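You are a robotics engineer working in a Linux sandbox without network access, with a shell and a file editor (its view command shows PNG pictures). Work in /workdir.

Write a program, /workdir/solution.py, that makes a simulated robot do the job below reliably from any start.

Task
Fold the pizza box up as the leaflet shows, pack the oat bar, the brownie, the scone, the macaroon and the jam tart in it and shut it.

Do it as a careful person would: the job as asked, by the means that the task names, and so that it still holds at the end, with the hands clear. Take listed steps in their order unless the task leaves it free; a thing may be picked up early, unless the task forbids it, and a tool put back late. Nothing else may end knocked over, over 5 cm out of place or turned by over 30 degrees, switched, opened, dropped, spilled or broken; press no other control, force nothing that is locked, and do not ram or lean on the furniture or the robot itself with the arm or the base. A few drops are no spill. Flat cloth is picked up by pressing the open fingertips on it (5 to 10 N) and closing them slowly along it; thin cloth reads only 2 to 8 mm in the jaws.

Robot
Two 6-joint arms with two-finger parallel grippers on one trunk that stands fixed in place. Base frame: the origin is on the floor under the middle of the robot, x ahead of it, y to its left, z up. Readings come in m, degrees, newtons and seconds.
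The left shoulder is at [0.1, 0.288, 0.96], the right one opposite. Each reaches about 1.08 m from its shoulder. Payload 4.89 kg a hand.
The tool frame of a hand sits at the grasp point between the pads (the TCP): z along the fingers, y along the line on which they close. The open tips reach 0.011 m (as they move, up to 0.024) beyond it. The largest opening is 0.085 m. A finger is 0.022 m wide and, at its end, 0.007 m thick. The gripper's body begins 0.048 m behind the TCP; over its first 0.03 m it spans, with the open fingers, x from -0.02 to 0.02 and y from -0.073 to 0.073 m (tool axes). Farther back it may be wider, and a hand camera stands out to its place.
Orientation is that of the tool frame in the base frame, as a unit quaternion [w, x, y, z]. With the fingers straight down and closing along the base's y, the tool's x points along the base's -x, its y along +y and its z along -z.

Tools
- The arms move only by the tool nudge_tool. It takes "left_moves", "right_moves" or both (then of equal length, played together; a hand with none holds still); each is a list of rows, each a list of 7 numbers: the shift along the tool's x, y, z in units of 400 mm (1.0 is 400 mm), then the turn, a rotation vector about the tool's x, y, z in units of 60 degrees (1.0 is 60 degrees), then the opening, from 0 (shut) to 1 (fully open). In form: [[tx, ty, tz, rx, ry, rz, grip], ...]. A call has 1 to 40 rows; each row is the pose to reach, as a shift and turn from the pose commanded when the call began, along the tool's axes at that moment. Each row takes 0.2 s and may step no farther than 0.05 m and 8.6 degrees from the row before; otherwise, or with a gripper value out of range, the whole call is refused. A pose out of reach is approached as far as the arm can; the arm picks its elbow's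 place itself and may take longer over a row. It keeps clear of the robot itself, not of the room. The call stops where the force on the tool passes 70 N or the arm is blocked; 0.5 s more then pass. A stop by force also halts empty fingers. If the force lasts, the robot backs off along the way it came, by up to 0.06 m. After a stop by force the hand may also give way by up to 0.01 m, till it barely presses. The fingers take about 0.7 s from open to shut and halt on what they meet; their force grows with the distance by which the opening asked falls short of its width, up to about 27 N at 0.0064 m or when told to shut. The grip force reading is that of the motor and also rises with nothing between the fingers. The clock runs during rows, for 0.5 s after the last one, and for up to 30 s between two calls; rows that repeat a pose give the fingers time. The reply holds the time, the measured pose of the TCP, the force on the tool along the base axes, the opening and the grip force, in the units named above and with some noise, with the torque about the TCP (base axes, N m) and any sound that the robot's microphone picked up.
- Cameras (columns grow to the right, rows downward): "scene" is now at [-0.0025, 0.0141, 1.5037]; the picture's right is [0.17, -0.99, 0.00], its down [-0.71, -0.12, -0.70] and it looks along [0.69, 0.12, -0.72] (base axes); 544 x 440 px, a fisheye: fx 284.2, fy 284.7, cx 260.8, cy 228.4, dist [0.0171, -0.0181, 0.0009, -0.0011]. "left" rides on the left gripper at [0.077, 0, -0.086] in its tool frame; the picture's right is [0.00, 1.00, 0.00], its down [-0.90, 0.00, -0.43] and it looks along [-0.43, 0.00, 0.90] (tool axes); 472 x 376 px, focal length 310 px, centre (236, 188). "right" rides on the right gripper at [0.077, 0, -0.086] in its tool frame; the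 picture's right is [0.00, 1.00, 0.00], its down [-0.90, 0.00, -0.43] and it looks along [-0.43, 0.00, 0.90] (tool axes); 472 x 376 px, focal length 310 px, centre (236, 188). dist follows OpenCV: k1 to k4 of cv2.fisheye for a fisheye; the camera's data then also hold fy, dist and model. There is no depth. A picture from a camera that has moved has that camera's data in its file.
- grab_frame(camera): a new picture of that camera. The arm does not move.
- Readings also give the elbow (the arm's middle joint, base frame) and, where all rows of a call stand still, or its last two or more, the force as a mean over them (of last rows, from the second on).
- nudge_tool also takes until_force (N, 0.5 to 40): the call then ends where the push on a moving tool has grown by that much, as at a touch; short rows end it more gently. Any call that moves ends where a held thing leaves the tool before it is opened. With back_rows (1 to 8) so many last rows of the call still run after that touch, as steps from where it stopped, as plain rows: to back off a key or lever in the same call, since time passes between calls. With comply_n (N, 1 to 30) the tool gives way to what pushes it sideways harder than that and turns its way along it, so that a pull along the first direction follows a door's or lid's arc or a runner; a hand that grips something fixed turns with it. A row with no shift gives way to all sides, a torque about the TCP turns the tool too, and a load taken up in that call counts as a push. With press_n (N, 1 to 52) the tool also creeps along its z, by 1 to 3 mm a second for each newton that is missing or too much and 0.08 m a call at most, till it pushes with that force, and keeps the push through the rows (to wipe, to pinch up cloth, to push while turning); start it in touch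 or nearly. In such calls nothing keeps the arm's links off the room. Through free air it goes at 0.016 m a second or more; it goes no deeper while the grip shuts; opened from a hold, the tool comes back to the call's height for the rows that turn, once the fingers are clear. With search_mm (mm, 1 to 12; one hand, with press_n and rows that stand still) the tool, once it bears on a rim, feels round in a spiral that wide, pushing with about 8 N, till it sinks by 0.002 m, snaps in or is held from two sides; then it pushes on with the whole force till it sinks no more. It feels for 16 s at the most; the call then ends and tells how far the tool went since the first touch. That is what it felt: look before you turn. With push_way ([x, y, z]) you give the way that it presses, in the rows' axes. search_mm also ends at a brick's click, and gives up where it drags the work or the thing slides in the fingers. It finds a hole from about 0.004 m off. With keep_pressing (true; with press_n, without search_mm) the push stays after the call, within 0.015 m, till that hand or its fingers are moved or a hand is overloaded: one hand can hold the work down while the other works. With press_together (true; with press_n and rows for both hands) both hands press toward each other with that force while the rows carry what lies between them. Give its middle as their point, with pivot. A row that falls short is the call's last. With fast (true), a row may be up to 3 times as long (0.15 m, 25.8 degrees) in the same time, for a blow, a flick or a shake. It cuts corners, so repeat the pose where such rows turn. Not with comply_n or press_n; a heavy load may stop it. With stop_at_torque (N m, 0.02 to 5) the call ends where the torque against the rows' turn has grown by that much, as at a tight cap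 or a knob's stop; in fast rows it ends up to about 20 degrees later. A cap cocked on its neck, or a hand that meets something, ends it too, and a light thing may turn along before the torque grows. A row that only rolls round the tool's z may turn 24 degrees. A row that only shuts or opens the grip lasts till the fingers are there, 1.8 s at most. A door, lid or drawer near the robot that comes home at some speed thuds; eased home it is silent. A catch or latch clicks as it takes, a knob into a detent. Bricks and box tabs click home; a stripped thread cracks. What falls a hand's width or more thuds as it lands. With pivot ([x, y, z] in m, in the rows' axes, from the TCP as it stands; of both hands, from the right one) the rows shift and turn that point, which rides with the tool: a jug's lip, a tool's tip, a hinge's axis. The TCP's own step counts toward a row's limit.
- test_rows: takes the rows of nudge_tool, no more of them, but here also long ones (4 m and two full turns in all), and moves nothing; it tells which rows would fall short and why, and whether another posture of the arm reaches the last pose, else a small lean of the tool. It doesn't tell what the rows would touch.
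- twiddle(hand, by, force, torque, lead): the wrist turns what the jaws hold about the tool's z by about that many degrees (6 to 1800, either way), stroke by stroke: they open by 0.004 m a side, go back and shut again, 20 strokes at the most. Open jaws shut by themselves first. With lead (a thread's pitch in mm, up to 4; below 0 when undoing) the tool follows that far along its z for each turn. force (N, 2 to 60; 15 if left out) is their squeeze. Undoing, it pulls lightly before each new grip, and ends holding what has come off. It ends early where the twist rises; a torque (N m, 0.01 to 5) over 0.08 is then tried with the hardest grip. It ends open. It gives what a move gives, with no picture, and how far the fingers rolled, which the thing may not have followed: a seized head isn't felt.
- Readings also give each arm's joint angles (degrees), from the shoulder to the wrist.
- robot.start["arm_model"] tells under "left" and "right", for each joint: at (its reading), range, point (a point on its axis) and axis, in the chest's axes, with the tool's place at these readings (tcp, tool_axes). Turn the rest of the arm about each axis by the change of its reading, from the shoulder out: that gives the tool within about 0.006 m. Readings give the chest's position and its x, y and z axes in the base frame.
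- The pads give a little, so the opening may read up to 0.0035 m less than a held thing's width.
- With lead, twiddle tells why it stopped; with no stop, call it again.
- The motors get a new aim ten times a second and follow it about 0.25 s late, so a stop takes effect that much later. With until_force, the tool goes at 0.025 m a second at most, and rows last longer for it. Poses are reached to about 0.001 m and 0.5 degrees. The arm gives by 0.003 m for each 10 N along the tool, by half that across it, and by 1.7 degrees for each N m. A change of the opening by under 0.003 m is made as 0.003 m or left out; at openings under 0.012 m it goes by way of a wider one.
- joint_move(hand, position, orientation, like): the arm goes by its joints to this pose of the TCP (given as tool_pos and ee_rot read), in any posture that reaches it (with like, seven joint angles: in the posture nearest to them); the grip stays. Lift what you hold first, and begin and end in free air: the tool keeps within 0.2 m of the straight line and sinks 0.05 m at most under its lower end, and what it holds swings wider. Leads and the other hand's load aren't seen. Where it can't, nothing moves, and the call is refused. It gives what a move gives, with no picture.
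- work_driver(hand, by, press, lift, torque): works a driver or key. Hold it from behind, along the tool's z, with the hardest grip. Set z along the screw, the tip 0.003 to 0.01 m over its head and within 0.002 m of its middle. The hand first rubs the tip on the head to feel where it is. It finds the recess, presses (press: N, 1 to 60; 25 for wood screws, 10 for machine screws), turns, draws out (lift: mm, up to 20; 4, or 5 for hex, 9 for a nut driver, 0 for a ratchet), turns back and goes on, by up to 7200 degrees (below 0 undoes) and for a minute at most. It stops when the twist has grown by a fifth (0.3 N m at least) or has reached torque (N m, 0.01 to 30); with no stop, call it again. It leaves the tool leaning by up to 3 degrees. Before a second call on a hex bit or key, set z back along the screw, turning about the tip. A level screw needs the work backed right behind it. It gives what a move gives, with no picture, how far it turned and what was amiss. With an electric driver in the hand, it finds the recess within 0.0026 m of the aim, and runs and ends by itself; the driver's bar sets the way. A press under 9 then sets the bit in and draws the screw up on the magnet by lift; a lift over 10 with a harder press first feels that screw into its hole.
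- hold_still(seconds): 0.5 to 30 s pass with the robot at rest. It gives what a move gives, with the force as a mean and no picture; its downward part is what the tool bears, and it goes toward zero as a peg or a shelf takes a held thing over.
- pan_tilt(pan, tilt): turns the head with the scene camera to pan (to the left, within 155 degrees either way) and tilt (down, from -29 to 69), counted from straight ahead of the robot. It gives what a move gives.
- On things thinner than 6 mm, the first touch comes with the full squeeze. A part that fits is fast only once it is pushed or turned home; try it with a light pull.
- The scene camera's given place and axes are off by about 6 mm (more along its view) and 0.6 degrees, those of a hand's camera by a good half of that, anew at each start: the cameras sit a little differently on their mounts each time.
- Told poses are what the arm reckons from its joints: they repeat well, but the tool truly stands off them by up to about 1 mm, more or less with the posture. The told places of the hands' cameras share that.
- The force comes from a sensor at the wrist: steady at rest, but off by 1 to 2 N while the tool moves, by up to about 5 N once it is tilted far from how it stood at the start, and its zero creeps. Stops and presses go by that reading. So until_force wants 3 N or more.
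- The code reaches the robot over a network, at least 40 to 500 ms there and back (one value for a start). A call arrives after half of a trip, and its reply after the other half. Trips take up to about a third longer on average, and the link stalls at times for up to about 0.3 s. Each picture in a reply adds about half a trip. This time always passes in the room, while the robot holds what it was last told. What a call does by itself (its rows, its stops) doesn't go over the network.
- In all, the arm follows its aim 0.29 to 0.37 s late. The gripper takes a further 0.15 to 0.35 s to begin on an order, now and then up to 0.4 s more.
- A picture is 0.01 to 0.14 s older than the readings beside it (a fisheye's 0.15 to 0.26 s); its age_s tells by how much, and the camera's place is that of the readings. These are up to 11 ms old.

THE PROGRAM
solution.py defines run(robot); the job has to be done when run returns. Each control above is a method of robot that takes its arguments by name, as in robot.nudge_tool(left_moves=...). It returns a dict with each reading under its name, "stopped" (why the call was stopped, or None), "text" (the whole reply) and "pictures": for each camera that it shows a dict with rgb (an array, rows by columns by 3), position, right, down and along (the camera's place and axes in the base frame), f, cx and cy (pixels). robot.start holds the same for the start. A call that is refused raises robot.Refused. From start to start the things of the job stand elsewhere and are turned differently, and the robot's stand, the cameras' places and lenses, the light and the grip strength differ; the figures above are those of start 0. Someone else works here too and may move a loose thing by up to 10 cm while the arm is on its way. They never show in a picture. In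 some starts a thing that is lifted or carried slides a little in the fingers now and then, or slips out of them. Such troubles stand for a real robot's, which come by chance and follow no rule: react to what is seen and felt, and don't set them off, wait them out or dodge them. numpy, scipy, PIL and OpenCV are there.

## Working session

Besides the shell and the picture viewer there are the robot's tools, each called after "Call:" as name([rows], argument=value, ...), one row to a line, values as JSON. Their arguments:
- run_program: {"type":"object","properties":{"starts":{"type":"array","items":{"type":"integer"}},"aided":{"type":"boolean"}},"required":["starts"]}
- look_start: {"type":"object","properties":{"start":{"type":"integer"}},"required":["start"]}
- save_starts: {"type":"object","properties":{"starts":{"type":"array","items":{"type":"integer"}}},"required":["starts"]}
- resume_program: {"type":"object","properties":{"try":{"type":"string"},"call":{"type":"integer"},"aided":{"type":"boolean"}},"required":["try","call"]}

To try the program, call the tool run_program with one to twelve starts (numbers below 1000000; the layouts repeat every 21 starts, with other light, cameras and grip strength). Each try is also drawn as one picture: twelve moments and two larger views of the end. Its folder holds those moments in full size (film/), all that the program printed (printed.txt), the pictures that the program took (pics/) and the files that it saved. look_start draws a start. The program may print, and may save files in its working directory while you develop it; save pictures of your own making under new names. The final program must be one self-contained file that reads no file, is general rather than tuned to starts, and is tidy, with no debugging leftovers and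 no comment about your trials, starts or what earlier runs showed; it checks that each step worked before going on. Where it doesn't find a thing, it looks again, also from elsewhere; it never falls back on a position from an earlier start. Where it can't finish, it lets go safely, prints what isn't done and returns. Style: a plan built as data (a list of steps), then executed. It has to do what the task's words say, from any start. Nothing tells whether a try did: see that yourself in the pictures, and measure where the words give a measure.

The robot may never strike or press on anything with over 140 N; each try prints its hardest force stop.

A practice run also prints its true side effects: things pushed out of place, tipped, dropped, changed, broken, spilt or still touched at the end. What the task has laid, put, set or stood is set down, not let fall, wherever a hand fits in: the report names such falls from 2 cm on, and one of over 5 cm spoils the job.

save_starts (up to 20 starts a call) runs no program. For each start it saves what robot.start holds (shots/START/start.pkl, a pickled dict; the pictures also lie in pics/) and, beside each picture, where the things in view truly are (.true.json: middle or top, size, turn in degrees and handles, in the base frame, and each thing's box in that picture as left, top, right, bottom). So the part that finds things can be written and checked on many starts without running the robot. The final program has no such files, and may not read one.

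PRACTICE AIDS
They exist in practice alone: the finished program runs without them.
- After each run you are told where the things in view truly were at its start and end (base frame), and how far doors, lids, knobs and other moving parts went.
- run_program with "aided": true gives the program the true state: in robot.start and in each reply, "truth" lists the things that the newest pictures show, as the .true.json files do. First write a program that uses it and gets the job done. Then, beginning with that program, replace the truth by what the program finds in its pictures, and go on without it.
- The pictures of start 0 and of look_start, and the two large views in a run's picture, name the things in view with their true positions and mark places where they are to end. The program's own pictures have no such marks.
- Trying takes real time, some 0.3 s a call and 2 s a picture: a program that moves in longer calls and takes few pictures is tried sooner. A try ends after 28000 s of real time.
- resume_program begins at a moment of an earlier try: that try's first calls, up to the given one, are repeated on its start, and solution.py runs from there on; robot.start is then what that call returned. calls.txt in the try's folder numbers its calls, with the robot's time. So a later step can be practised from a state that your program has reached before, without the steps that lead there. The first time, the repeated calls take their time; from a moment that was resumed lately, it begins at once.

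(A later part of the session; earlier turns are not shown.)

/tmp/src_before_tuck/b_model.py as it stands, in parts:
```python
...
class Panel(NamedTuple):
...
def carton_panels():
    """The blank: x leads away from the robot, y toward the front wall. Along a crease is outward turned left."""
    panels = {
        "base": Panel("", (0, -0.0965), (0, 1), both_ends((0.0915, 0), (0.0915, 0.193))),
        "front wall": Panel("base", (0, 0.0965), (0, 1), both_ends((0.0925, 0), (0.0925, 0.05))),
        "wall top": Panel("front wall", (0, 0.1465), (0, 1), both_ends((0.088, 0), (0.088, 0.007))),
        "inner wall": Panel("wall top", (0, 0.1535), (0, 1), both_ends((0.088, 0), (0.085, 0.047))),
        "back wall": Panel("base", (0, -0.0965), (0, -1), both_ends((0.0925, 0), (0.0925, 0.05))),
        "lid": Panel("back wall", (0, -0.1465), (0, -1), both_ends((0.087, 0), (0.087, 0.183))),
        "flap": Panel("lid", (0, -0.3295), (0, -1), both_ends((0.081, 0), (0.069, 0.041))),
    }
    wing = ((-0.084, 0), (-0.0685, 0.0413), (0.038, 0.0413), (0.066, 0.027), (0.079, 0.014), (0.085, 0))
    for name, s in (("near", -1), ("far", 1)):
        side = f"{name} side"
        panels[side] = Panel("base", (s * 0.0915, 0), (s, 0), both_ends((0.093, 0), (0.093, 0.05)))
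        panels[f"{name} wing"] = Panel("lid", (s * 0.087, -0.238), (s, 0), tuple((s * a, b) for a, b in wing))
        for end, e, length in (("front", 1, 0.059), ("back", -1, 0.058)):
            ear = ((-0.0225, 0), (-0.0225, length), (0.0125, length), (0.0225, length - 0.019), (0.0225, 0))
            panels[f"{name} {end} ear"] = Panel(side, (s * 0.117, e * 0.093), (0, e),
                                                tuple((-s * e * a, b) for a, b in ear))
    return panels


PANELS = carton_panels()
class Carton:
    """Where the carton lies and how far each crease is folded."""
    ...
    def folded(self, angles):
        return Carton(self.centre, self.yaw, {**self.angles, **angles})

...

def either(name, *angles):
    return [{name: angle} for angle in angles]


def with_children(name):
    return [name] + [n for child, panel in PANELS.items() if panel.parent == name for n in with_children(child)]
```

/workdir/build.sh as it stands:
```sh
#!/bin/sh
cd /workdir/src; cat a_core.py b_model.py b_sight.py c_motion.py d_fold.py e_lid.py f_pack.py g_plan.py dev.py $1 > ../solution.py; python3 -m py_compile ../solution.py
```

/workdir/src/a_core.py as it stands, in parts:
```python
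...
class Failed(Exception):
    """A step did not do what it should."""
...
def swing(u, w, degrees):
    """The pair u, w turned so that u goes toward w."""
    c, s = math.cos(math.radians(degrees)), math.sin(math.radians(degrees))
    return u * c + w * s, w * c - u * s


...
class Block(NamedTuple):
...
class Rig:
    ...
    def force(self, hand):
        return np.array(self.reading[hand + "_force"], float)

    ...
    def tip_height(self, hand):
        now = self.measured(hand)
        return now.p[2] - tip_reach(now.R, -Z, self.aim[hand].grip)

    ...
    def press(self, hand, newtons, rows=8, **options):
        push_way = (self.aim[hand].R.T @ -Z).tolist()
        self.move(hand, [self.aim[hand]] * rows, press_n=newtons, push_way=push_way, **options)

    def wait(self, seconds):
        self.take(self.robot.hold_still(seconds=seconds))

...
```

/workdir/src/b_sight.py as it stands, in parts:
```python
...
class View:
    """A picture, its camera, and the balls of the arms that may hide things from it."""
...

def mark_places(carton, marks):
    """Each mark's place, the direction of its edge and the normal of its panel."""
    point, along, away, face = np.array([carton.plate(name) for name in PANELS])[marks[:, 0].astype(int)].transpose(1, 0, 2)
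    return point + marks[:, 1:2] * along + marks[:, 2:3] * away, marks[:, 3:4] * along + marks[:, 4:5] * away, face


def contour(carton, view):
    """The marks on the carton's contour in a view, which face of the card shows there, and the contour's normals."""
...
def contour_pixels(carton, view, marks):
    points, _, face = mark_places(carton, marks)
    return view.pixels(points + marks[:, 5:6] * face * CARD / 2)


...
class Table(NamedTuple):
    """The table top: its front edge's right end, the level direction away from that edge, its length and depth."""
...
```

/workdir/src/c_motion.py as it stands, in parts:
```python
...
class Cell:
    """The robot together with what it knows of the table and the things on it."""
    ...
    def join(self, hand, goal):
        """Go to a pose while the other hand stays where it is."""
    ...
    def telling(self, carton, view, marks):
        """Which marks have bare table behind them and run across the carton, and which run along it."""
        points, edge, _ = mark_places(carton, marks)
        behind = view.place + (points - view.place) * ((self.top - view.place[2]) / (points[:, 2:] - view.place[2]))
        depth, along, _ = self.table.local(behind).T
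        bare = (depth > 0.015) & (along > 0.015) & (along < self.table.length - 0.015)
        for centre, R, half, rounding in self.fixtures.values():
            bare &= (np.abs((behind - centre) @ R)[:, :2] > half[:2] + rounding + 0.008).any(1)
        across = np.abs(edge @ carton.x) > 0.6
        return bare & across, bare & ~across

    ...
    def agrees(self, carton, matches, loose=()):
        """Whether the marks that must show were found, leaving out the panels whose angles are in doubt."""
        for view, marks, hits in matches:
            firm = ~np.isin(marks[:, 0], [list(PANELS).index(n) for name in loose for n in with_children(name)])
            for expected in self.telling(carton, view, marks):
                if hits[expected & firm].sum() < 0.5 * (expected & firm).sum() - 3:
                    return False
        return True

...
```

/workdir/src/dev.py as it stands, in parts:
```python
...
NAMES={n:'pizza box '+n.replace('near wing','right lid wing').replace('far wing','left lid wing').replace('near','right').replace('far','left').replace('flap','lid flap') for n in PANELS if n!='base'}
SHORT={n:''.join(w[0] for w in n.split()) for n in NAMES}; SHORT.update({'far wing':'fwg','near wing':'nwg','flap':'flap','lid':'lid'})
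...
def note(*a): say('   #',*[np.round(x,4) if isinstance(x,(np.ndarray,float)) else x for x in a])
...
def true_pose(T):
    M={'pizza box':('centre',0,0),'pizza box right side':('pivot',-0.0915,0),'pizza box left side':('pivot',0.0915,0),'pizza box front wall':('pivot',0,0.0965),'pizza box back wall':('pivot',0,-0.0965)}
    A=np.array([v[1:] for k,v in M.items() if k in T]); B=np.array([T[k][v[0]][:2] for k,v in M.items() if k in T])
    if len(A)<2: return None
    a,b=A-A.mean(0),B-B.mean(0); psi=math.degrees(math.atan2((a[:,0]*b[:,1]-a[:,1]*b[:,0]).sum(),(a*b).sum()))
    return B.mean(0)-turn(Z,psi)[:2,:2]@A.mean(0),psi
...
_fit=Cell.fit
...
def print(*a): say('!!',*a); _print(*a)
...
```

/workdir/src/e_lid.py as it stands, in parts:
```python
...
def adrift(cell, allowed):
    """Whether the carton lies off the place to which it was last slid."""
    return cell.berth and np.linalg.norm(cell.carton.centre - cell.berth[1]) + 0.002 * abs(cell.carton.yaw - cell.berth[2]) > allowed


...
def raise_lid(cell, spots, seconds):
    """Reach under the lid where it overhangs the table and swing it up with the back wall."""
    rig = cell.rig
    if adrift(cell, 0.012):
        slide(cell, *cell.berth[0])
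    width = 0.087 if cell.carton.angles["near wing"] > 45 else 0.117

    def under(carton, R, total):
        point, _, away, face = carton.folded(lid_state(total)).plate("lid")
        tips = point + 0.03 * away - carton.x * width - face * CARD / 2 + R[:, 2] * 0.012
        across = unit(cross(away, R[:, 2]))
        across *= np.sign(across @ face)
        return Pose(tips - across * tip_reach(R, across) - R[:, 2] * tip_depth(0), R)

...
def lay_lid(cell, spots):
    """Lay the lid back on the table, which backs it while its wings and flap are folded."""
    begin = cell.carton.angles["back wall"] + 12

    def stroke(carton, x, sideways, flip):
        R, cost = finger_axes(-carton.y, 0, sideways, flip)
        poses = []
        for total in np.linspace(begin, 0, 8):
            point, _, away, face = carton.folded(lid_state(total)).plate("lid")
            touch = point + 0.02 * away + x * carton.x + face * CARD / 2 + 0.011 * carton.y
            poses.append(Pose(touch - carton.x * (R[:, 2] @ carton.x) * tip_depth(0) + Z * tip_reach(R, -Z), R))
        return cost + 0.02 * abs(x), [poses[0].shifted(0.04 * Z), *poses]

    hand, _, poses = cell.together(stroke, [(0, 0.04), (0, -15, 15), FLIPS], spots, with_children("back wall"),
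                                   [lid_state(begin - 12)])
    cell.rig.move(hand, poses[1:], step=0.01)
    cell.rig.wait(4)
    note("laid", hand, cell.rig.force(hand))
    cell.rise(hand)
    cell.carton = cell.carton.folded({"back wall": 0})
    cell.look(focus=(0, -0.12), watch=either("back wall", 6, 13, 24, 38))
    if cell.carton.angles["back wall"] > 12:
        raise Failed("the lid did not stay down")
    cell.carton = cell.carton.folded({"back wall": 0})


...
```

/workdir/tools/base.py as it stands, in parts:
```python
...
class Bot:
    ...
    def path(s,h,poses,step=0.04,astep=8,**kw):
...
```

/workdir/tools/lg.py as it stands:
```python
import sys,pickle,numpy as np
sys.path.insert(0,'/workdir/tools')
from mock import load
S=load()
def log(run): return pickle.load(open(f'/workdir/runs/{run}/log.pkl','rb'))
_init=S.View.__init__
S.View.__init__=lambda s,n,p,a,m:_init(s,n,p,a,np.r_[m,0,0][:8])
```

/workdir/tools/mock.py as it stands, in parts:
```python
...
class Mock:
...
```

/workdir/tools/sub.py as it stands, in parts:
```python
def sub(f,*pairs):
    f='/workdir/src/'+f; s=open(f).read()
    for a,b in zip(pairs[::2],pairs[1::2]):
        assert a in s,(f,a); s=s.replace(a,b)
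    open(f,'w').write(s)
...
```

```bash
cd /workdir && cat > tools/ov.py <<'E'
"""ov.py RUN k... : refit logged views and draw marks (green hit, red miss; thick = telling)"""
import sys; sys.path.insert(0,'/workdir/tools')
from lg import *
from mock import Mock
import cv2
from PIL import Image
run=sys.argv[1]; L=log(run); ims=[]
cell=S.Cell(Mock(0))
for k in map(int,sys.argv[2:]):
    e=L[k]; v=S.View(e['camera'],e['picture'],e['arms'],e['mount']); cell.carton=S.Carton(*e['carton']); cell.table=S.Table(*e['table']); cell.fixtures={n:S.Block(*b) for n,b in e['fixtures'].items()}
    last={}
    fc=S.fit_carton
    def f(*a,**kw):
        r=fc(*a,**kw); last.setdefault('all',[]).append(r); return r
    S.fit_carton=f; ok=S._fit(cell,v,e.get('watch',())); S.fit_carton=fc
    c,m=min(last['all'],key=lambda r:np.linalg.norm(r[0].centre-cell.carton.centre)); tp=S.true_pose(e['truth'])
    print(k,ok,tp and ((c.centre[:2]-tp[0])*1000).round(1),{S.SHORT[n]:(round(a),e['truth'].get(S.NAMES[n],{}).get('now')) for n,a in c.angles.items() if a})
    im=cv2.resize(np.asarray(e['picture']['rgb'],np.uint8),None,fx=1.5,fy=1.5)
    for _,marks,hits in m:
        ac,al=cell.telling(c,v,marks)
        for p,h,t in zip(S.contour_pixels(c,v,marks),hits,ac|al): cv2.circle(im,(int(p[0]*1.5),int(p[1]*1.5)),2 if t else 1,(0,255,0) if h else (255,0,0),-1)
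    ims.append(im)
ims+=[ims[0]*0]*(len(ims)%2)
Image.fromarray(np.vstack([np.hstack(ims[k:k+2]) for k in range(0,len(ims),2)])).save('/workdir/view/a.png')
E
python3 tools/ov.py 051_start106 33 36 39 42
```

```text
33 True [2.6 9. ] {'fw': (90, None), 'wt': (90, None), 'iw': (90, None), 'ns': (91, 89.4), 'nwg': (90, 93.3), 'nfe': (90, None), 'nbe': (90, 90.4), 'fs': (89, 89.5), 'fwg': (91, 85.8), 'ffe': (90, None), 'fbe': (90, 89.8)}
36 True [2.2 9.3] {'fw': (90, None), 'wt': (90, None), 'iw': (90, None), 'ns': (90, 89.4), 'nwg': (90, 93.3), 'nfe': (90, None), 'nbe': (90, 90.4), 'fs': (88, 89.4), 'fwg': (91, 85.7), 'ffe': (90, None), 'fbe': (90, 89.8)}
39 False [-0.4 -1.1] {'fw': (81, None), 'wt': (90, None), 'iw': (90, None), 'ns': (90, 89.3), 'nwg': (92, 93.2), 'nfe': (90, None), 'nbe': (90, 90.4), 'fs': (89, 89.4), 'fwg': (88, 85.7), 'ffe': (90, None), 'fbe': (90, 89.8)}
42 True [-0.9 11.6] {'fw': (90, None), 'wt': (90, None), 'iw': (90, None), 'flap': (20, 24.0), 'ns': (89, 89.2), 'nwg': (92, 93.2), 'nfe': (90, None), 'nbe': (90, 90.3), 'fs': (88, 89.3), 'fwg': (91, 85.6), 'ffe': (90, None), 'fbe': (90, 89.7)}
```

View /workdir/view/a.png

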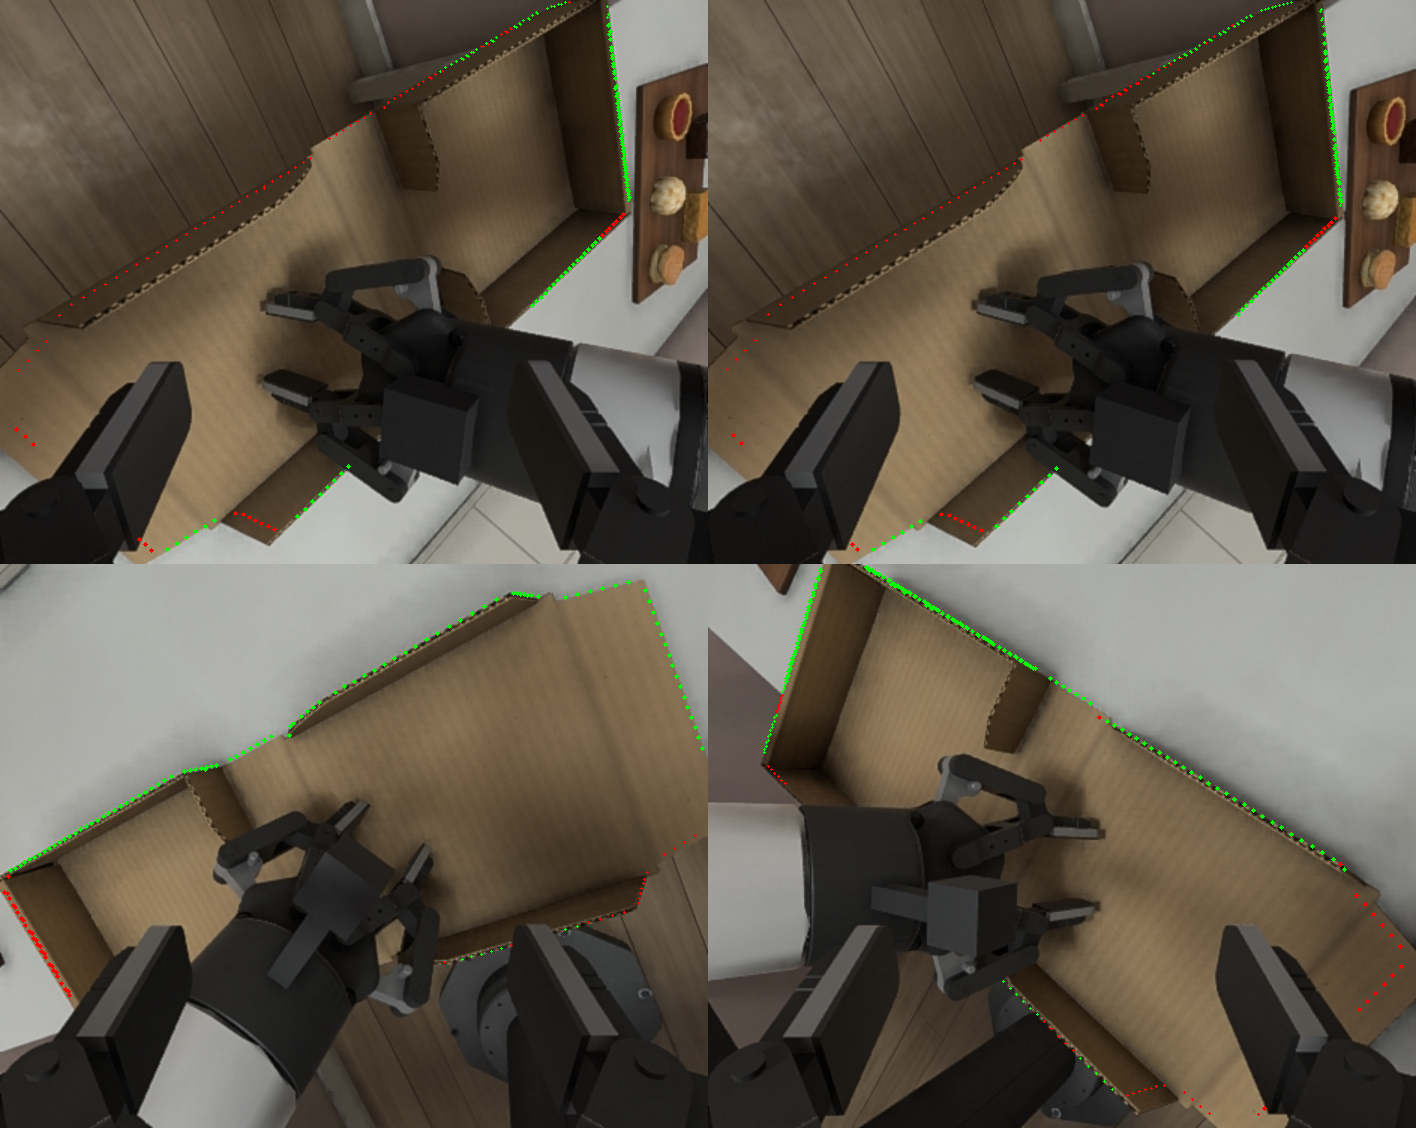

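```bash
cd /workdir && python3 - <<'E'
import sys,glob,os; sys.path.insert(0,'/workdir/tools')
from lg import *
for r in sorted(glob.glob('runs/051*')):
    L=log(os.path.basename(r)); out=[]
    for k,e in enumerate(L):
        if any(w in e['step'] for w in('wing','flap','lay the')) and e['camera']!='scene':
            T=e['truth']; out.append(f"{k}:{T.get('pizza box',{}).get('tilt')}/{T.get('pizza box back wall',{}).get('now')}/{T.get('pizza box lid',{}).get('now')}")
    print(r[5:],' '.join(out))
E
```

```text
051_start105 29:0/None/None 30:1/0.6/0.1 31:1/0.6/0.1 32:1/0.6/0.1 33:1/0.6/0.1 34:1/0.6/0.1 35:1/0.6/0.1 36:1/0.6/0.1
051_start106 28:0/None/None 29:2/2.0/0.1 30:2/2.0/0.1 31:2/2.0/0.1 32:2/2.0/0.1 33:2/2.0/0.1 35:0/2.2/None 36:2/2.0/0.1 38:0/2.2/None 39:3/2.4/0.2 40:3/2.4/0.2 41:3/2.4/0.2 42:3/2.4/0.2 43:3/2.4/0.2 44:3/2.4/0.2
051_start108 29:0/None/None 30:1/1.1/0.1 31:1/1.1/0.1 32:1/1.1/0.1 33:1/1.2/0.2 34:1/1.2/0.2 35:1/1.2/0.2 36:1/1.2/0.2
051_start110 29:0/None/None 30:1/0.9/0.1 31:1/0.9/0.1 32:1/0.9/0.1 33:1/0.9/0.1 34:1/0.9/0.1 35:1/0.9/0.1 36:1/0.9/0.1
051_start111 32:0/None/None 33:1/1.0/0.1 34:1/1.0/0.1 35:1/0.9/0.1 36:1/0.9/0.1 37:1/0.9/0.1 38:1/0.6/0.2 39:1/0.6/0.2
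051_start112 
051_start113 29:0/None/None 30:1/0.8/0.1 31:1/0.8/0.1 32:1/0.8/0.1 33:1/0.8/0.1 34:1/0.8/0.1 35:1/0.7/0.1 36:1/0.7/0.1 37:1/0.7/0.1
051_start114 32:0/None/None 33:0/0.3/0.2 34:0/0.3/0.1 35:0/0.3/0.1 36:0/0.2/0.1 37:0/0.2/0.1 38:0/0.2/0.1 39:0/0.2/0.1
051_start116 29:0/None/None 30:1/0.7/0.2 31:1/0.7/0.1 32:1/0.7/0.1 33:1/0.7/0.1 34:1/0.7/0.1 35:1/0.7/0.1 36:1/0.7/0.1
051_start119 
051_start121 29:0/None/None 30:2/1.6/0.1 31:2/1.6/0.1 32:2/1.6/0.1 33:1/1.3/0.1 34:1/1.3/0.1 35:1/1.3/0.1 36:1/1.3/0.1 37:1/1.3/0.1
051_start125 29:0/None/None 30:1/0.8/0.1 31:1/0.8/0.1 32:1/0.8/0.1 33:1/0.4/0.1 34:1/0.4/0.1 35:1/0.4/0.1 36:1/0.4/0.1 37:1/0.4/0.1
```

```bash
cd /workdir && grep -h -B3 '# laid' runs/051_start{106,114,110}/trace.txt | cut -c1-200; python3 - <<'E'
import sys; sys.path.insert(0,'tools')
from sub import *
sub('b_model.py','"back wall": Panel("base",','"back wall": Panel("",',
'''def either(name''','''def either(name''')
sub('b_sight.py','''def mark_places(carton, marks):''','''def marks_of(marks, names):
    """Which marks lie on these panels or on those that hang from them."""
    return np.isin(marks[:, 0], [list(PANELS).index(n) for name in names for n in with_children(name)])


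def mark_places(carton, marks):''')
sub('c_motion.py','''            firm = ~np.isin(marks[:, 0], [list(PANELS).index(n) for name in loose for n in with_children(name)])
''','''            firm = ~marks_of(marks, loose)
''','''        across = np.abs(edge @ carton.x) > 0.6
        return bare & across, bare & ~across''','''        across, tipped = np.abs(edge @ carton.x) > 0.6, marks_of(marks, ["base"] if carton.angles["base"] else [])
        return bare & across & ~tipped, bare & ~across''')
sub('e_lid.py','''    cell.rig.wait(4)
    note("laid", hand, cell.rig.force(hand))''','''    cell.rig.press(hand, 14)
    cell.rig.wait(4)
    note("laid", hand, cell.rig.force(hand), cell.rig.tip_height(hand) - cell.top)''',
'''        raise Failed("the lid did not stay down")
    cell.carton = cell.carton.folded({"back wall": 0})''','''        raise Failed("the lid did not stay down")
    cell.carton = cell.carton.folded({"back wall": 0, "base": 0.5})''',
'''    rig = cell.rig
    if adrift(cell, 0.012):
        slide''','''    rig = cell.rig
    cell.carton = cell.carton.folded({"base": 0})
    if adrift(cell, 0.012):
        slide''','''    """Lay the lid back on the table, which backs it while its wings and flap are folded."""''',
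'''    """Lay the lid back on the table, which backs it while its wings and flap are folded; the tray then tips up a little."""''')
E
./build.sh; python3 - <<'E'
import sys,glob,os; sys.path.insert(0,'/workdir/tools')
from lg import *
from mock import Mock
cell=S.Cell(Mock(0))
for r in sorted(glob.glob('runs/051*')):
    L=log(os.path.basename(r)); out=[]
    for k,e in enumerate(L):
        if any(w in e['step'] for w in('wing','flap')) and 'watch' in e:
            v=S.View(e['camera'],e['picture'],e['arms'],e['mount']); cell.table=S.Table(*e['table']); cell.fixtures={n:S.Block(*b) for n,b in e['fixtures'].items()}
            tp=S.true_pose(e['truth']); o=[]
            if tp is None: continue
            for base in (0,0.5):
                cell.carton=S.Carton(*e['carton']).folded({'base':base}); ok=S._fit(cell,v,e['watch'])
                d=np.r_[cell.carton.centre[:2]-tp[0],0]+0.23*(np.array(S.swing(S.X,S.Y,tp[1])[1])-cell.carton.y)
                o.append(f"{d@cell.carton.x*1000:.0f},{d@cell.carton.y*1000:.0f}{'' if ok else '!'}")
            a,b=cell.telling(cell.carton,v,S.contour(cell.carton,v))
            out.append(f"{o[0]}>{o[1]}[{a.sum()}]")
    print(r[5:],' '.join(out))
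E
```

```text
247 636.3 right join<travel<together<lay_lid n15  p[0.6411, -0.0055, 0.8569] F[-0.4, -0.2, -0.2] w0.0 g32.8 oF[-2.0, -1.0, 40.0]  
248 639.2 right lay_lid n11  p[0.6413, -0.0271, 0.7688] F[0.4, 0.2, 0.7] w0.0 g30.5 oF[-2.0, -1.0, 41.0]  
249 643.8 hold_still wait<lay_lid
   # laid right [0.1 0.2 0.5]
--
277 774.4 right join<travel<together<lay_lid n14  p[0.6846, -0.0248, 0.8575] F[-0.9, -0.4, 1.1] w0.0 g21.3 oF[-4.0, -1.0, 40.0]  
278 777.6 right lay_lid n11  p[0.684, -0.0484, 0.7671] F[-1.5, -0.3, 3.7] w0.0 g16.8 oF[-4.0, -1.0, 40.0]  
279 782.4 hold_still wait<lay_lid
   # laid right [-1.5  0.3  3.4]
--
258 659.8 right join<travel<together<lay_lid n14  p[0.6844, -0.0018, 0.8567] F[-0.4, -0.5, 0.6] w0.0 g29.0 oF[-3.0, -3.0, 40.0]  
259 662.9 right lay_lid n12  p[0.6845, -0.0259, 0.7678] F[-1.0, 0.0, 1.6] w0.0 g25.8 oF[-3.0, -2.0, 40.0]  
260 667.5 hold_still wait<lay_lid
   # laid right [-0.3  0.1  1.4]
051_start105 1,1>0,1[27] 0,1>0,1[27] 2,2>2,1[16] 2,0>1,0[27] 1,1>1,0[5] 1,1>1,1[11] 0,2>0,1[22]
051_start106 3,-1>2,-1[27] 3,-2>2,-2[27] 1,1>2,-1[13] 3,-1>2,-2[25] 5,9>2,-1[2] 2,0>2,0[0] 5,9>3,-1[2] 2,-0>2,-0[0] 0,0!>1,-2[15] -0,-1>-0,-2[7] -1,-2!>0,-2[16] 1,12>1,-1[3] 1,0>0,-1[8] 3,6>1,-0[18]
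051_start108 0,-0>0,-0[17] 1,-0>1,-0[20] 1,-0>1,-1[20] -1,-0>-1,-1[23] -2,-0>-2,-0[12] -0,-0>-0,-0[17] -0,5>-0,-1[17]
051_start110 2,-1>2,-1[27] 3,1>2,-1[8] 2,1>2,-1[15] 4,7>3,-1[5] 4,6>3,-1[0] 2,1>4,-1[0] 3,-0>3,-0[22]
051_start111 1,-1>0,-1[27] -1,0>-1,-1[9] -1,2>-1,-0[12] -0,-1>-1,-1[27] -0,0>-0,-0[3] -1,0>-1,-0[2] -1,1>-1,0[16]
051_start112 
051_start113 2,1>1,0[26] 2,1>2,0[28] 3,3>3,0[15] 2,3>2,1[14] 2,0>2,0[27] 2,2>2,1[2] 2,1>2,1[19] 1,2>2,1[22]
051_start114 1,-0>1,-0[25] 1,-0>0,-0[27] 1,-0>1,-0[26] 2,-1>2,-1[26] 1,1>1,0[3] 2,-0>2,-0[21] 2,1>2,1[47]
051_start116 1,-0>1,-1[27] 0,-0>0,-0[28] 1,-0>1,-0[27] 1,-0>1,-1[26] -0,-1>-0,-1[3] 1,-0>1,-1[22] 1,0>1,-0[22]
051_start119 
051_start121 0,-1>0,-1[9] 0,-2>-0,-2[21] 0,-2>-0,-2[20] -0,-2>-0,-2[24] -2,-2>-2,-2[28] -2,-2>-2,-2[13] -2,-2>-2,-2[17] -1,4>-1,-2[17]
051_start125 1,-1>1,-1[9] 1,-1>1,-1[22] 0,-1>1,-1[23] -0,-2>-0,-2[30] -1,-1>-1,-1[29] -0,-1>-0,-1[20] -1,-2>-1,-2[19] -0,0>-0,-1[17]
```

```bash
cd /workdir && wc -l src/*.py && cat src/e_lid.py
```

```text
   346 src/a_core.py
   116 src/b_model.py
   328 src/b_sight.py
   483 src/c_motion.py
   284 src/d_fold.py
    98 src/dev.py
   279 src/e_lid.py
    33 src/exp.py
   323 src/f_pack.py
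    79 src/g_plan.py
    29 src/res.py
  2398 total


# ---------------------------------------------------------------- moving the carton and working its lid

def slide(cell, name, depth, nose, middle, elbow_room=0.0):
    """Pinch an upright wall and slide the carton square to the table, its base's middle this far from the edge.
    It goes to the place midway between the arms, plus middle, as far as nose keeps it off the board."""
    rig, table = cell.rig, cell.table
    cell.let_go()
    cell.look()
    start = cell.carton
    centre, R, half, _ = cell.fixtures["board"]
    board = table.local(centre + (grid(np.zeros(3), X, (1, 1), 0.05) * half) @ R.T).reshape(-1, 3)
    room = board[board[:, 0] < depth + 0.2, 1].min(initial=table.length) - nose
    along = min(room, middle - (table.corner + depth * table.inward)[1] / table.R[1, 1])
    while np.linalg.norm((table.corner + table.R @ (depth, along - 0.1, 0) - SHOULDER["right"])[:2]) < elbow_room:
        depth += 0.005
    yaw = start.yaw + math.degrees(math.atan2(table.inward @ start.y, table.inward @ start.x))

    def way_by(aside):
        stops = [start.centre, table.corner + table.R @ (depth, min(along, table.local(start.centre)[1]) - aside, 0),
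                 table.corner + table.R @ (depth, along, 0)]
        turned = [start.placed(stops[0] + (stops[1] - stops[0]) * t, start.yaw + (yaw - start.yaw) * t)
                  for t in np.linspace(0, 1, 5)]
        return turned + [start.placed(stops[2], yaw)]

    def board_gap(carton):
        return block_gap(np.c_[mark_places(carton, MARKS)[0], np.zeros(len(MARKS))], [cell.fixtures["board"]])

    way = max((way_by(aside) for aside in (0, 0.02, 0.04, 0.06)), key=lambda way: min(0.015, *map(board_gap, way[1:])))

    def pinch(carton, along, lean, flip):
        point, sideways, away, face = carton.plate(name)
        R = axes(-swing(away, sideways, lean)[0], flip * sideways)
        point = point + along * sideways + 0.03 * away + (0.0035 if name == "front wall" else 0) * face
        return Pose(point - R[:, 2] * tip_depth(0), R)

    def stroke(_, along, lean, flip):
        grasps = [pinch(carton, along, lean, flip) for carton in way]
        return 0.0002 * abs(lean) + 0.05 * abs(along), [grasps[0].shifted(0.06 * Z).opened(0.5), grasps[0].opened(0.5),
                                                         *grasps, grasps[-1].shifted(0.06 * Z).opened(0.4)]

    hand, _, _, poses = cell.alone(stroke, [(0, -0.04, 0.04), (0, -15, 15, -30, 30), FLIPS])
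    cell.glance(hand)
    if rig.move(hand, poses[1:2], step=0.005, until_force=5):
        raise Failed(f"the fingers came down on the {name}")
    rig.grip(hand, 0)
    if not 0.001 < rig.width(hand) < 0.012:
        raise Failed(f"the {name} is not between the fingers")
    rig.move(hand, poses[2:-1], step=0.012)
    rig.grip(hand, 0.4)
    rig.move(hand, poses[-1:], step=0.025)
    cell.carton = way[-1]
    cell.look()
    if abs(table.local(cell.carton.centre)[0] - depth) > 0.008 or abs(cell.carton.yaw - yaw) > 3:
        raise Failed("the carton did not come along")
    cell.berth = (name, depth, nose, middle, elbow_room), cell.carton.centre, cell.carton.yaw


def adrift(cell, allowed):
    """Whether the carton lies off the place to which it was last slid."""
    return cell.berth and np.linalg.norm(cell.carton.centre - cell.berth[1]) + 0.002 * abs(cell.carton.yaw - cell.berth[2]) > allowed


def lid_state(total):
    return {"back wall": min(total, 90), "lid": max(total - 90, 0)}


def raise_lid(cell, spots, seconds):
    """Reach under the lid where it overhangs the table and swing it up with the back wall."""
    rig = cell.rig
    cell.carton = cell.carton.folded({"base": 0})
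    if adrift(cell, 0.012):
        slide(cell, *cell.berth[0])
    width = 0.087 if cell.carton.angles["near wing"] > 45 else 0.117

    def under(carton, R, total):
        point, _, away, face = carton.folded(lid_state(total)).plate("lid")
        tips = point + 0.03 * away - carton.x * width - face * CARD / 2 + R[:, 2] * 0.012
        across = unit(cross(away, R[:, 2]))
        across *= np.sign(across @ face)
        return Pose(tips - across * tip_reach(R, across) - R[:, 2] * tip_depth(0), R)

    def stroke(carton, veer, lean, roll):
        z = leaning(turn(Z, veer) @ -carton.x, lean)
        arc = [under(carton, axes(z, turn(z, roll) @ Z), total) for total in (0, 25, 50, 75, 90)]
        beside = arc[0].shifted(-0.008 * Z - 0.035 * carton.x)
        cost = 0.0001 * abs(veer) + 0.0003 * abs(lean - 58) + 0.003 * (roll % 180 > 0)
        return cost, [beside.shifted(0.09 * Z), beside, arc[0].shifted(-0.008 * Z), *arc, arc[2].shifted(-0.05 * carton.x)]

    hand, _, poses = cell.together(stroke, [(0, -20, 20, -35, 35, 50), (48, 56, 65), (0, 90, 180, 270)], spots,
                                   with_children("back wall"), [lid_state(total) for total in (50, 75, 92)])
    if adrift(cell, 0.012):
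        raise Failed("the carton has left the table's edge")
    arc = [under(cell.carton, poses[0].R, total) for total in np.arange(0, 91, 5)]
    rig.move(hand, poses[1:3], step=0.015, dwell=1)
    idle = rig.force(hand)
    rig.move(hand, arc, dwell=1)
    borne = np.linalg.norm(rig.force(hand) - idle)
    note("raised", hand, borne)
    probe(cell)
    rig.wait(seconds)
    rig.move(hand, [*arc[:7:-1], arc[8].shifted(-0.05 * cell.carton.x)])
    cell.rise(hand)
    cell.carton = cell.carton.folded({"back wall": 38 if borne > 1.5 else 0})
    cell.look(focus=(0, -0.08), watch=either("back wall", 38, 31, 45, 24, 52, 12, 0))
    if cell.carton.angles["back wall"] < 18:
        raise Failed("the back wall did not stay up")


def lay_lid(cell, spots):
    """Lay the lid back on the table, which backs it while its wings and flap are folded; the tray then tips up a little."""
    begin = cell.carton.angles["back wall"] + 12

    def stroke(carton, x, sideways, flip):
        R, cost = finger_axes(-carton.y, 0, sideways, flip)
        poses = []
        for total in np.linspace(begin, 0, 8):
            point, _, away, face = carton.folded(lid_state(total)).plate("lid")
            touch = point + 0.02 * away + x * carton.x + face * CARD / 2 + 0.011 * carton.y
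            poses.append(Pose(touch - carton.x * (R[:, 2] @ carton.x) * tip_depth(0) + Z * tip_reach(R, -Z), R))
        return cost + 0.02 * abs(x), [poses[0].shifted(0.04 * Z), *poses]

    hand, _, poses = cell.together(stroke, [(0, 0.04), (0, -15, 15), FLIPS], spots, with_children("back wall"),
                                   [lid_state(begin - 12)])
    cell.rig.move(hand, poses[1:], step=0.01)
    cell.rig.press(hand, 14)
    cell.rig.wait(4)
    note("laid", hand, cell.rig.force(hand), cell.rig.tip_height(hand) - cell.top)
    cell.rise(hand)
    cell.carton = cell.carton.folded({"back wall": 0})
    cell.look(focus=(0, -0.12), watch=either("back wall", 6, 13, 24, 38))
    if cell.carton.angles["back wall"] > 12:
        raise Failed("the lid did not stay down")
    cell.carton = cell.carton.folded({"back wall": 0, "base": 0.5})


HELD_TO = 146                  # how far the lid is swung while the other hand bears on the front wall
TUCKING = range(163, 171)      # the part of its swing in which the flap passes that wall's top
AJAR = [{"back wall": wall, "lid": lid} for wall, lid in ((37, 0), (43, 20), (52, 54), (65, 35), (78, 60), (88, 80), (90, 90))]


def shut_by(carton):
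    return carton.angles["back wall"] + carton.angles["lid"]


def press_home(cell, hand):
    """With a fingertip on the lid: push it down to its stop, draw it forward and give its creases time to set."""
    rig = cell.rig
    rig.press(hand, 12)
    note("home", rig.tip_height(hand) - cell.top, rig.force(hand))
    probe(cell, OTHER[hand])
    if variant(1): rig.shift(hand, 0.004 * cell.carton.y, step=0.001)
    rig.wait(9)
    probe(cell, OTHER[hand]); probe(cell, hand)
    rig.shift(hand, 0.06 * Z, step=0.006)
    probe(cell, OTHER[hand]); probe(cell, hand)
    cell.carton = cell.carton.folded({**lid_state(180), "near wing": 88, "far wing": 88, "flap": 90})


def swing_lid(cell):
    """One hand swings the lid over from behind its crease; the other bears on the front wall, then tucks the flap in."""
    rig, carton = cell.rig, cell.carton
    bent = carton.angles["lid"] if carton.angles["lid"] > 15 else 0
    begin = min(bent + max(carton.angles["back wall"] - 10, 34), HELD_TO - 3)

    def swung(total):
        return carton.folded({"back wall": min(total - bent, 90), "lid": max(total - 90, bent)})

    def behind(veer, x, roll, total):
        point, _, away, face = swung(total).plate("lid")
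        toward = turn(Z, veer) @ -carton.y
        z = leaning(toward, np.interp(total, (60, 150), (66, 30)))
        R = axes(z, turn(z, roll) @ toward)
        corners = tip_corners(R)
        p = point + 0.05 * away - face * CARD / 2 - corners[np.argmax(corners @ face)]
        return Pose(p + carton.x * (x - (p + R[:, 2] * tip_depth(0) - carton.centre) @ carton.x), R)

    def push(_, veer, x, roll, back):
        arc = [behind(veer, x, roll, total) for total in np.linspace(begin, 180, 6)]
        return 0.0001 * (abs(veer) + abs(roll)) + 0.05 * (abs(x) + back), [arc[0].shifted(-back * carton.y), *arc]

    def guide(_, x, lean, sideways, flip):
        """Above the front wall, on it, standing off, against the flap as it comes down, and away."""
        down = leaning(carton.y, lean)
        R = axes(down + carton.x * math.tan(math.radians(sideways)), flip * carton.y)
        tips = R[:, 2] * tip_depth(0)
        on_wall = Pose(carton.at(x, 0.096, 0.053) - tips - down * (tip_reach(R, down) - tips @ down), R)
        inner = tips - 0.011 * flip * R[:, 0] - 0.007 * abs(R[2, 1]) * Z
        tuck = []
        for total in TUCKING:
            crease = swung(total).crease("flap")[0] - carton.centre
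            drop = min(0.026, crease[2] - 0.056 - 0.015 * math.tan(math.radians(lean)))
            tuck.append(Pose(carton.at(x, crease @ carton.y + CARD / 2 - 0.12 * drop, crease[2] - drop) - inner, R))
        poses = [on_wall.shifted(0.05 * Z), on_wall, tuck[0].shifted(0.042 * carton.y), *tuck,
                 tuck[-1].shifted(0.02 * carton.y + 0.015 * Z), on_wall.shifted(0.05 * Z + 0.02 * carton.y)]
        return 0.0002 * abs(sideways) + 0.0003 * abs(lean - 24) + 0.05 * abs(x) + 0.02 * (flip < 0), poses

    def clears_lid(hood):
        meetings = [(1, HELD_TO - 12, ()), (1, HELD_TO, ()), (2, HELD_TO + 8, ()), (2, TUCKING[0], ()), (3, TUCKING[0], ["flap"])]
        return all(block_gap(balls(hood.hand, hood.poses[k])[4:], swung(total).blocks([*FRONT, *touched])) > 0.001
                   for k, total, touched in meetings)

    hand = min(HANDS, key=lambda hand: SHOULDER[hand] @ carton.y)
    pushes = cell.options(push, [(0, -20, 20, -35, 35, -50, 50), (0, -0.04, 0.04), (0, -30, 30), (0.04, 0.07, 0.1)], [hand])
    pushes = [entry for entry in cell.rank(pushes, []) if block_gap(balls(hand, entry[1].poses[0]), carton.blocks()) > 0.006]
    guides = cell.options(guide, [(0, -0.045, 0.045), (24, 18, 30), (0, 15, -15, 28, -28, 40), FLIPS], [OTHER[hand]])
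    guides = [entry for entry in cell.rank(guides, []) if clears_lid(entry[1])]
    pairs = [(a[0] + b[0] + 1.5 * min(gap, ROOMY), a[1], b[1], a[2])
             for a, b in itertools.product(pushes, guides) if (gap := ball_gap(a[2], b[2])) > 0.005]
    if not pairs:
        raise OutOfReach("the hands cannot both get at the lid")
    _, pusher, hood, swept = max(pairs, key=lambda pair: pair[0])
    above, on_wall, standing_off, *tuck, loose, away = hood.poses
    note("lid", pusher.choice, hood.choice, len(pushes), len(guides), len(pairs))

    def swing_on(start, end):
        arc = [behind(*pusher.choice[:3], total) for total in np.linspace(start, end, 2 + int(end - start) // 3)]
        if rig.move(hand, arc, dwell=1, until_force=20):
            raise Failed("the lid catches on something")
        note("swung", end, rig.force(hand))
        probe(cell, hood.hand); probe(cell, hand)

    cell.make_way(hand, swept)
    cell.travel(hand, pusher.poses[0])
    cell.join(hood.hand, above)
    cell.glance(hood.hand)
    rig.move(hood.hand, [on_wall.shifted(0.003 * Z)], step=0.02)
    rig.press(hood.hand, 22, keep_pressing=True)
    note("hood", hood.hand, rig.place(hood.hand) - on_wall.p)
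    if abs(rig.place(hood.hand)[2] - on_wall.p[2] + 0.002) > 0.004:
        raise Failed("the guiding hand missed the front wall")
    rig.move(hand, pusher.poses[1:2], step=0.012)
    swing_on(begin, HELD_TO)
    rig.shift(hood.hand, 0.012 * Z + 0.006 * carton.y, step=0.006)
    rig.settle(hood.hand)
    rig.move(hood.hand, [standing_off], step=0.015)
    swing_on(HELD_TO, TUCKING[0])
    rig.move(hood.hand, tuck[:1], step=0.005, dwell=1)
    probe(cell, hood.hand)
    rig.move_both({hand: [behind(*pusher.choice[:3], total) for total in TUCKING], hood.hand: tuck})
    note("tucked", rig.force(hand), rig.force(hood.hand))
    probe(cell, hood.hand); probe(cell, hand)
    rig.move(hood.hand, [loose, away], step=0.012)
    swing_on(TUCKING[-1], 179)
    press_home(cell, hand)


def press_lid(cell):
    """Push home a lid that stands ajar with its flap tucked in."""
    def stroke(carton, *lean):
        R, cost = finger_axes(carton.y, *lean)
        point, _, away, face = carton.plate("lid")
        pose = Pose(point + 0.1 * away - 0.006 * face - R[:, 2] * tip_depth(0) * [1, 1, 0] + Z * tip_reach(R, -Z), R)
        return cost, [pose.shifted(0.06 * Z), pose]

    hand, _, _, poses = cell.alone(stroke, [(0, -15, 15, -30), (0, -15, 15, -30, 30), FLIPS])
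    cell.rig.move(hand, poses[1:], step=0.01)
    press_home(cell, hand)


def shut_lid(cell):
    cell.unsure = AJAR
    cell.look(focus=(0, -0.02), watch=AJAR)
    if shut_by(cell.carton) < 160:
        swing_lid(cell)
    else:
        press_lid(cell)
    cell.rig.wait(5)
    cell.look(watch=AJAR[::-1], slant=40)
    if shut_by(cell.carton) < 177 or cell.carton.angles["back wall"] < 83:
        raise Failed("the lid did not stay shut")
    probe(cell, "left"); probe(cell, "right"); cell.rig.wait(20); probe(cell, "left"); probe(cell, "right")


def clear_hands(cell):
    for hand in HANDS:
        if not cell.park(hand, height=cell.top + 0.3):
            raise Failed(f"the {hand} hand has no free way back")
```

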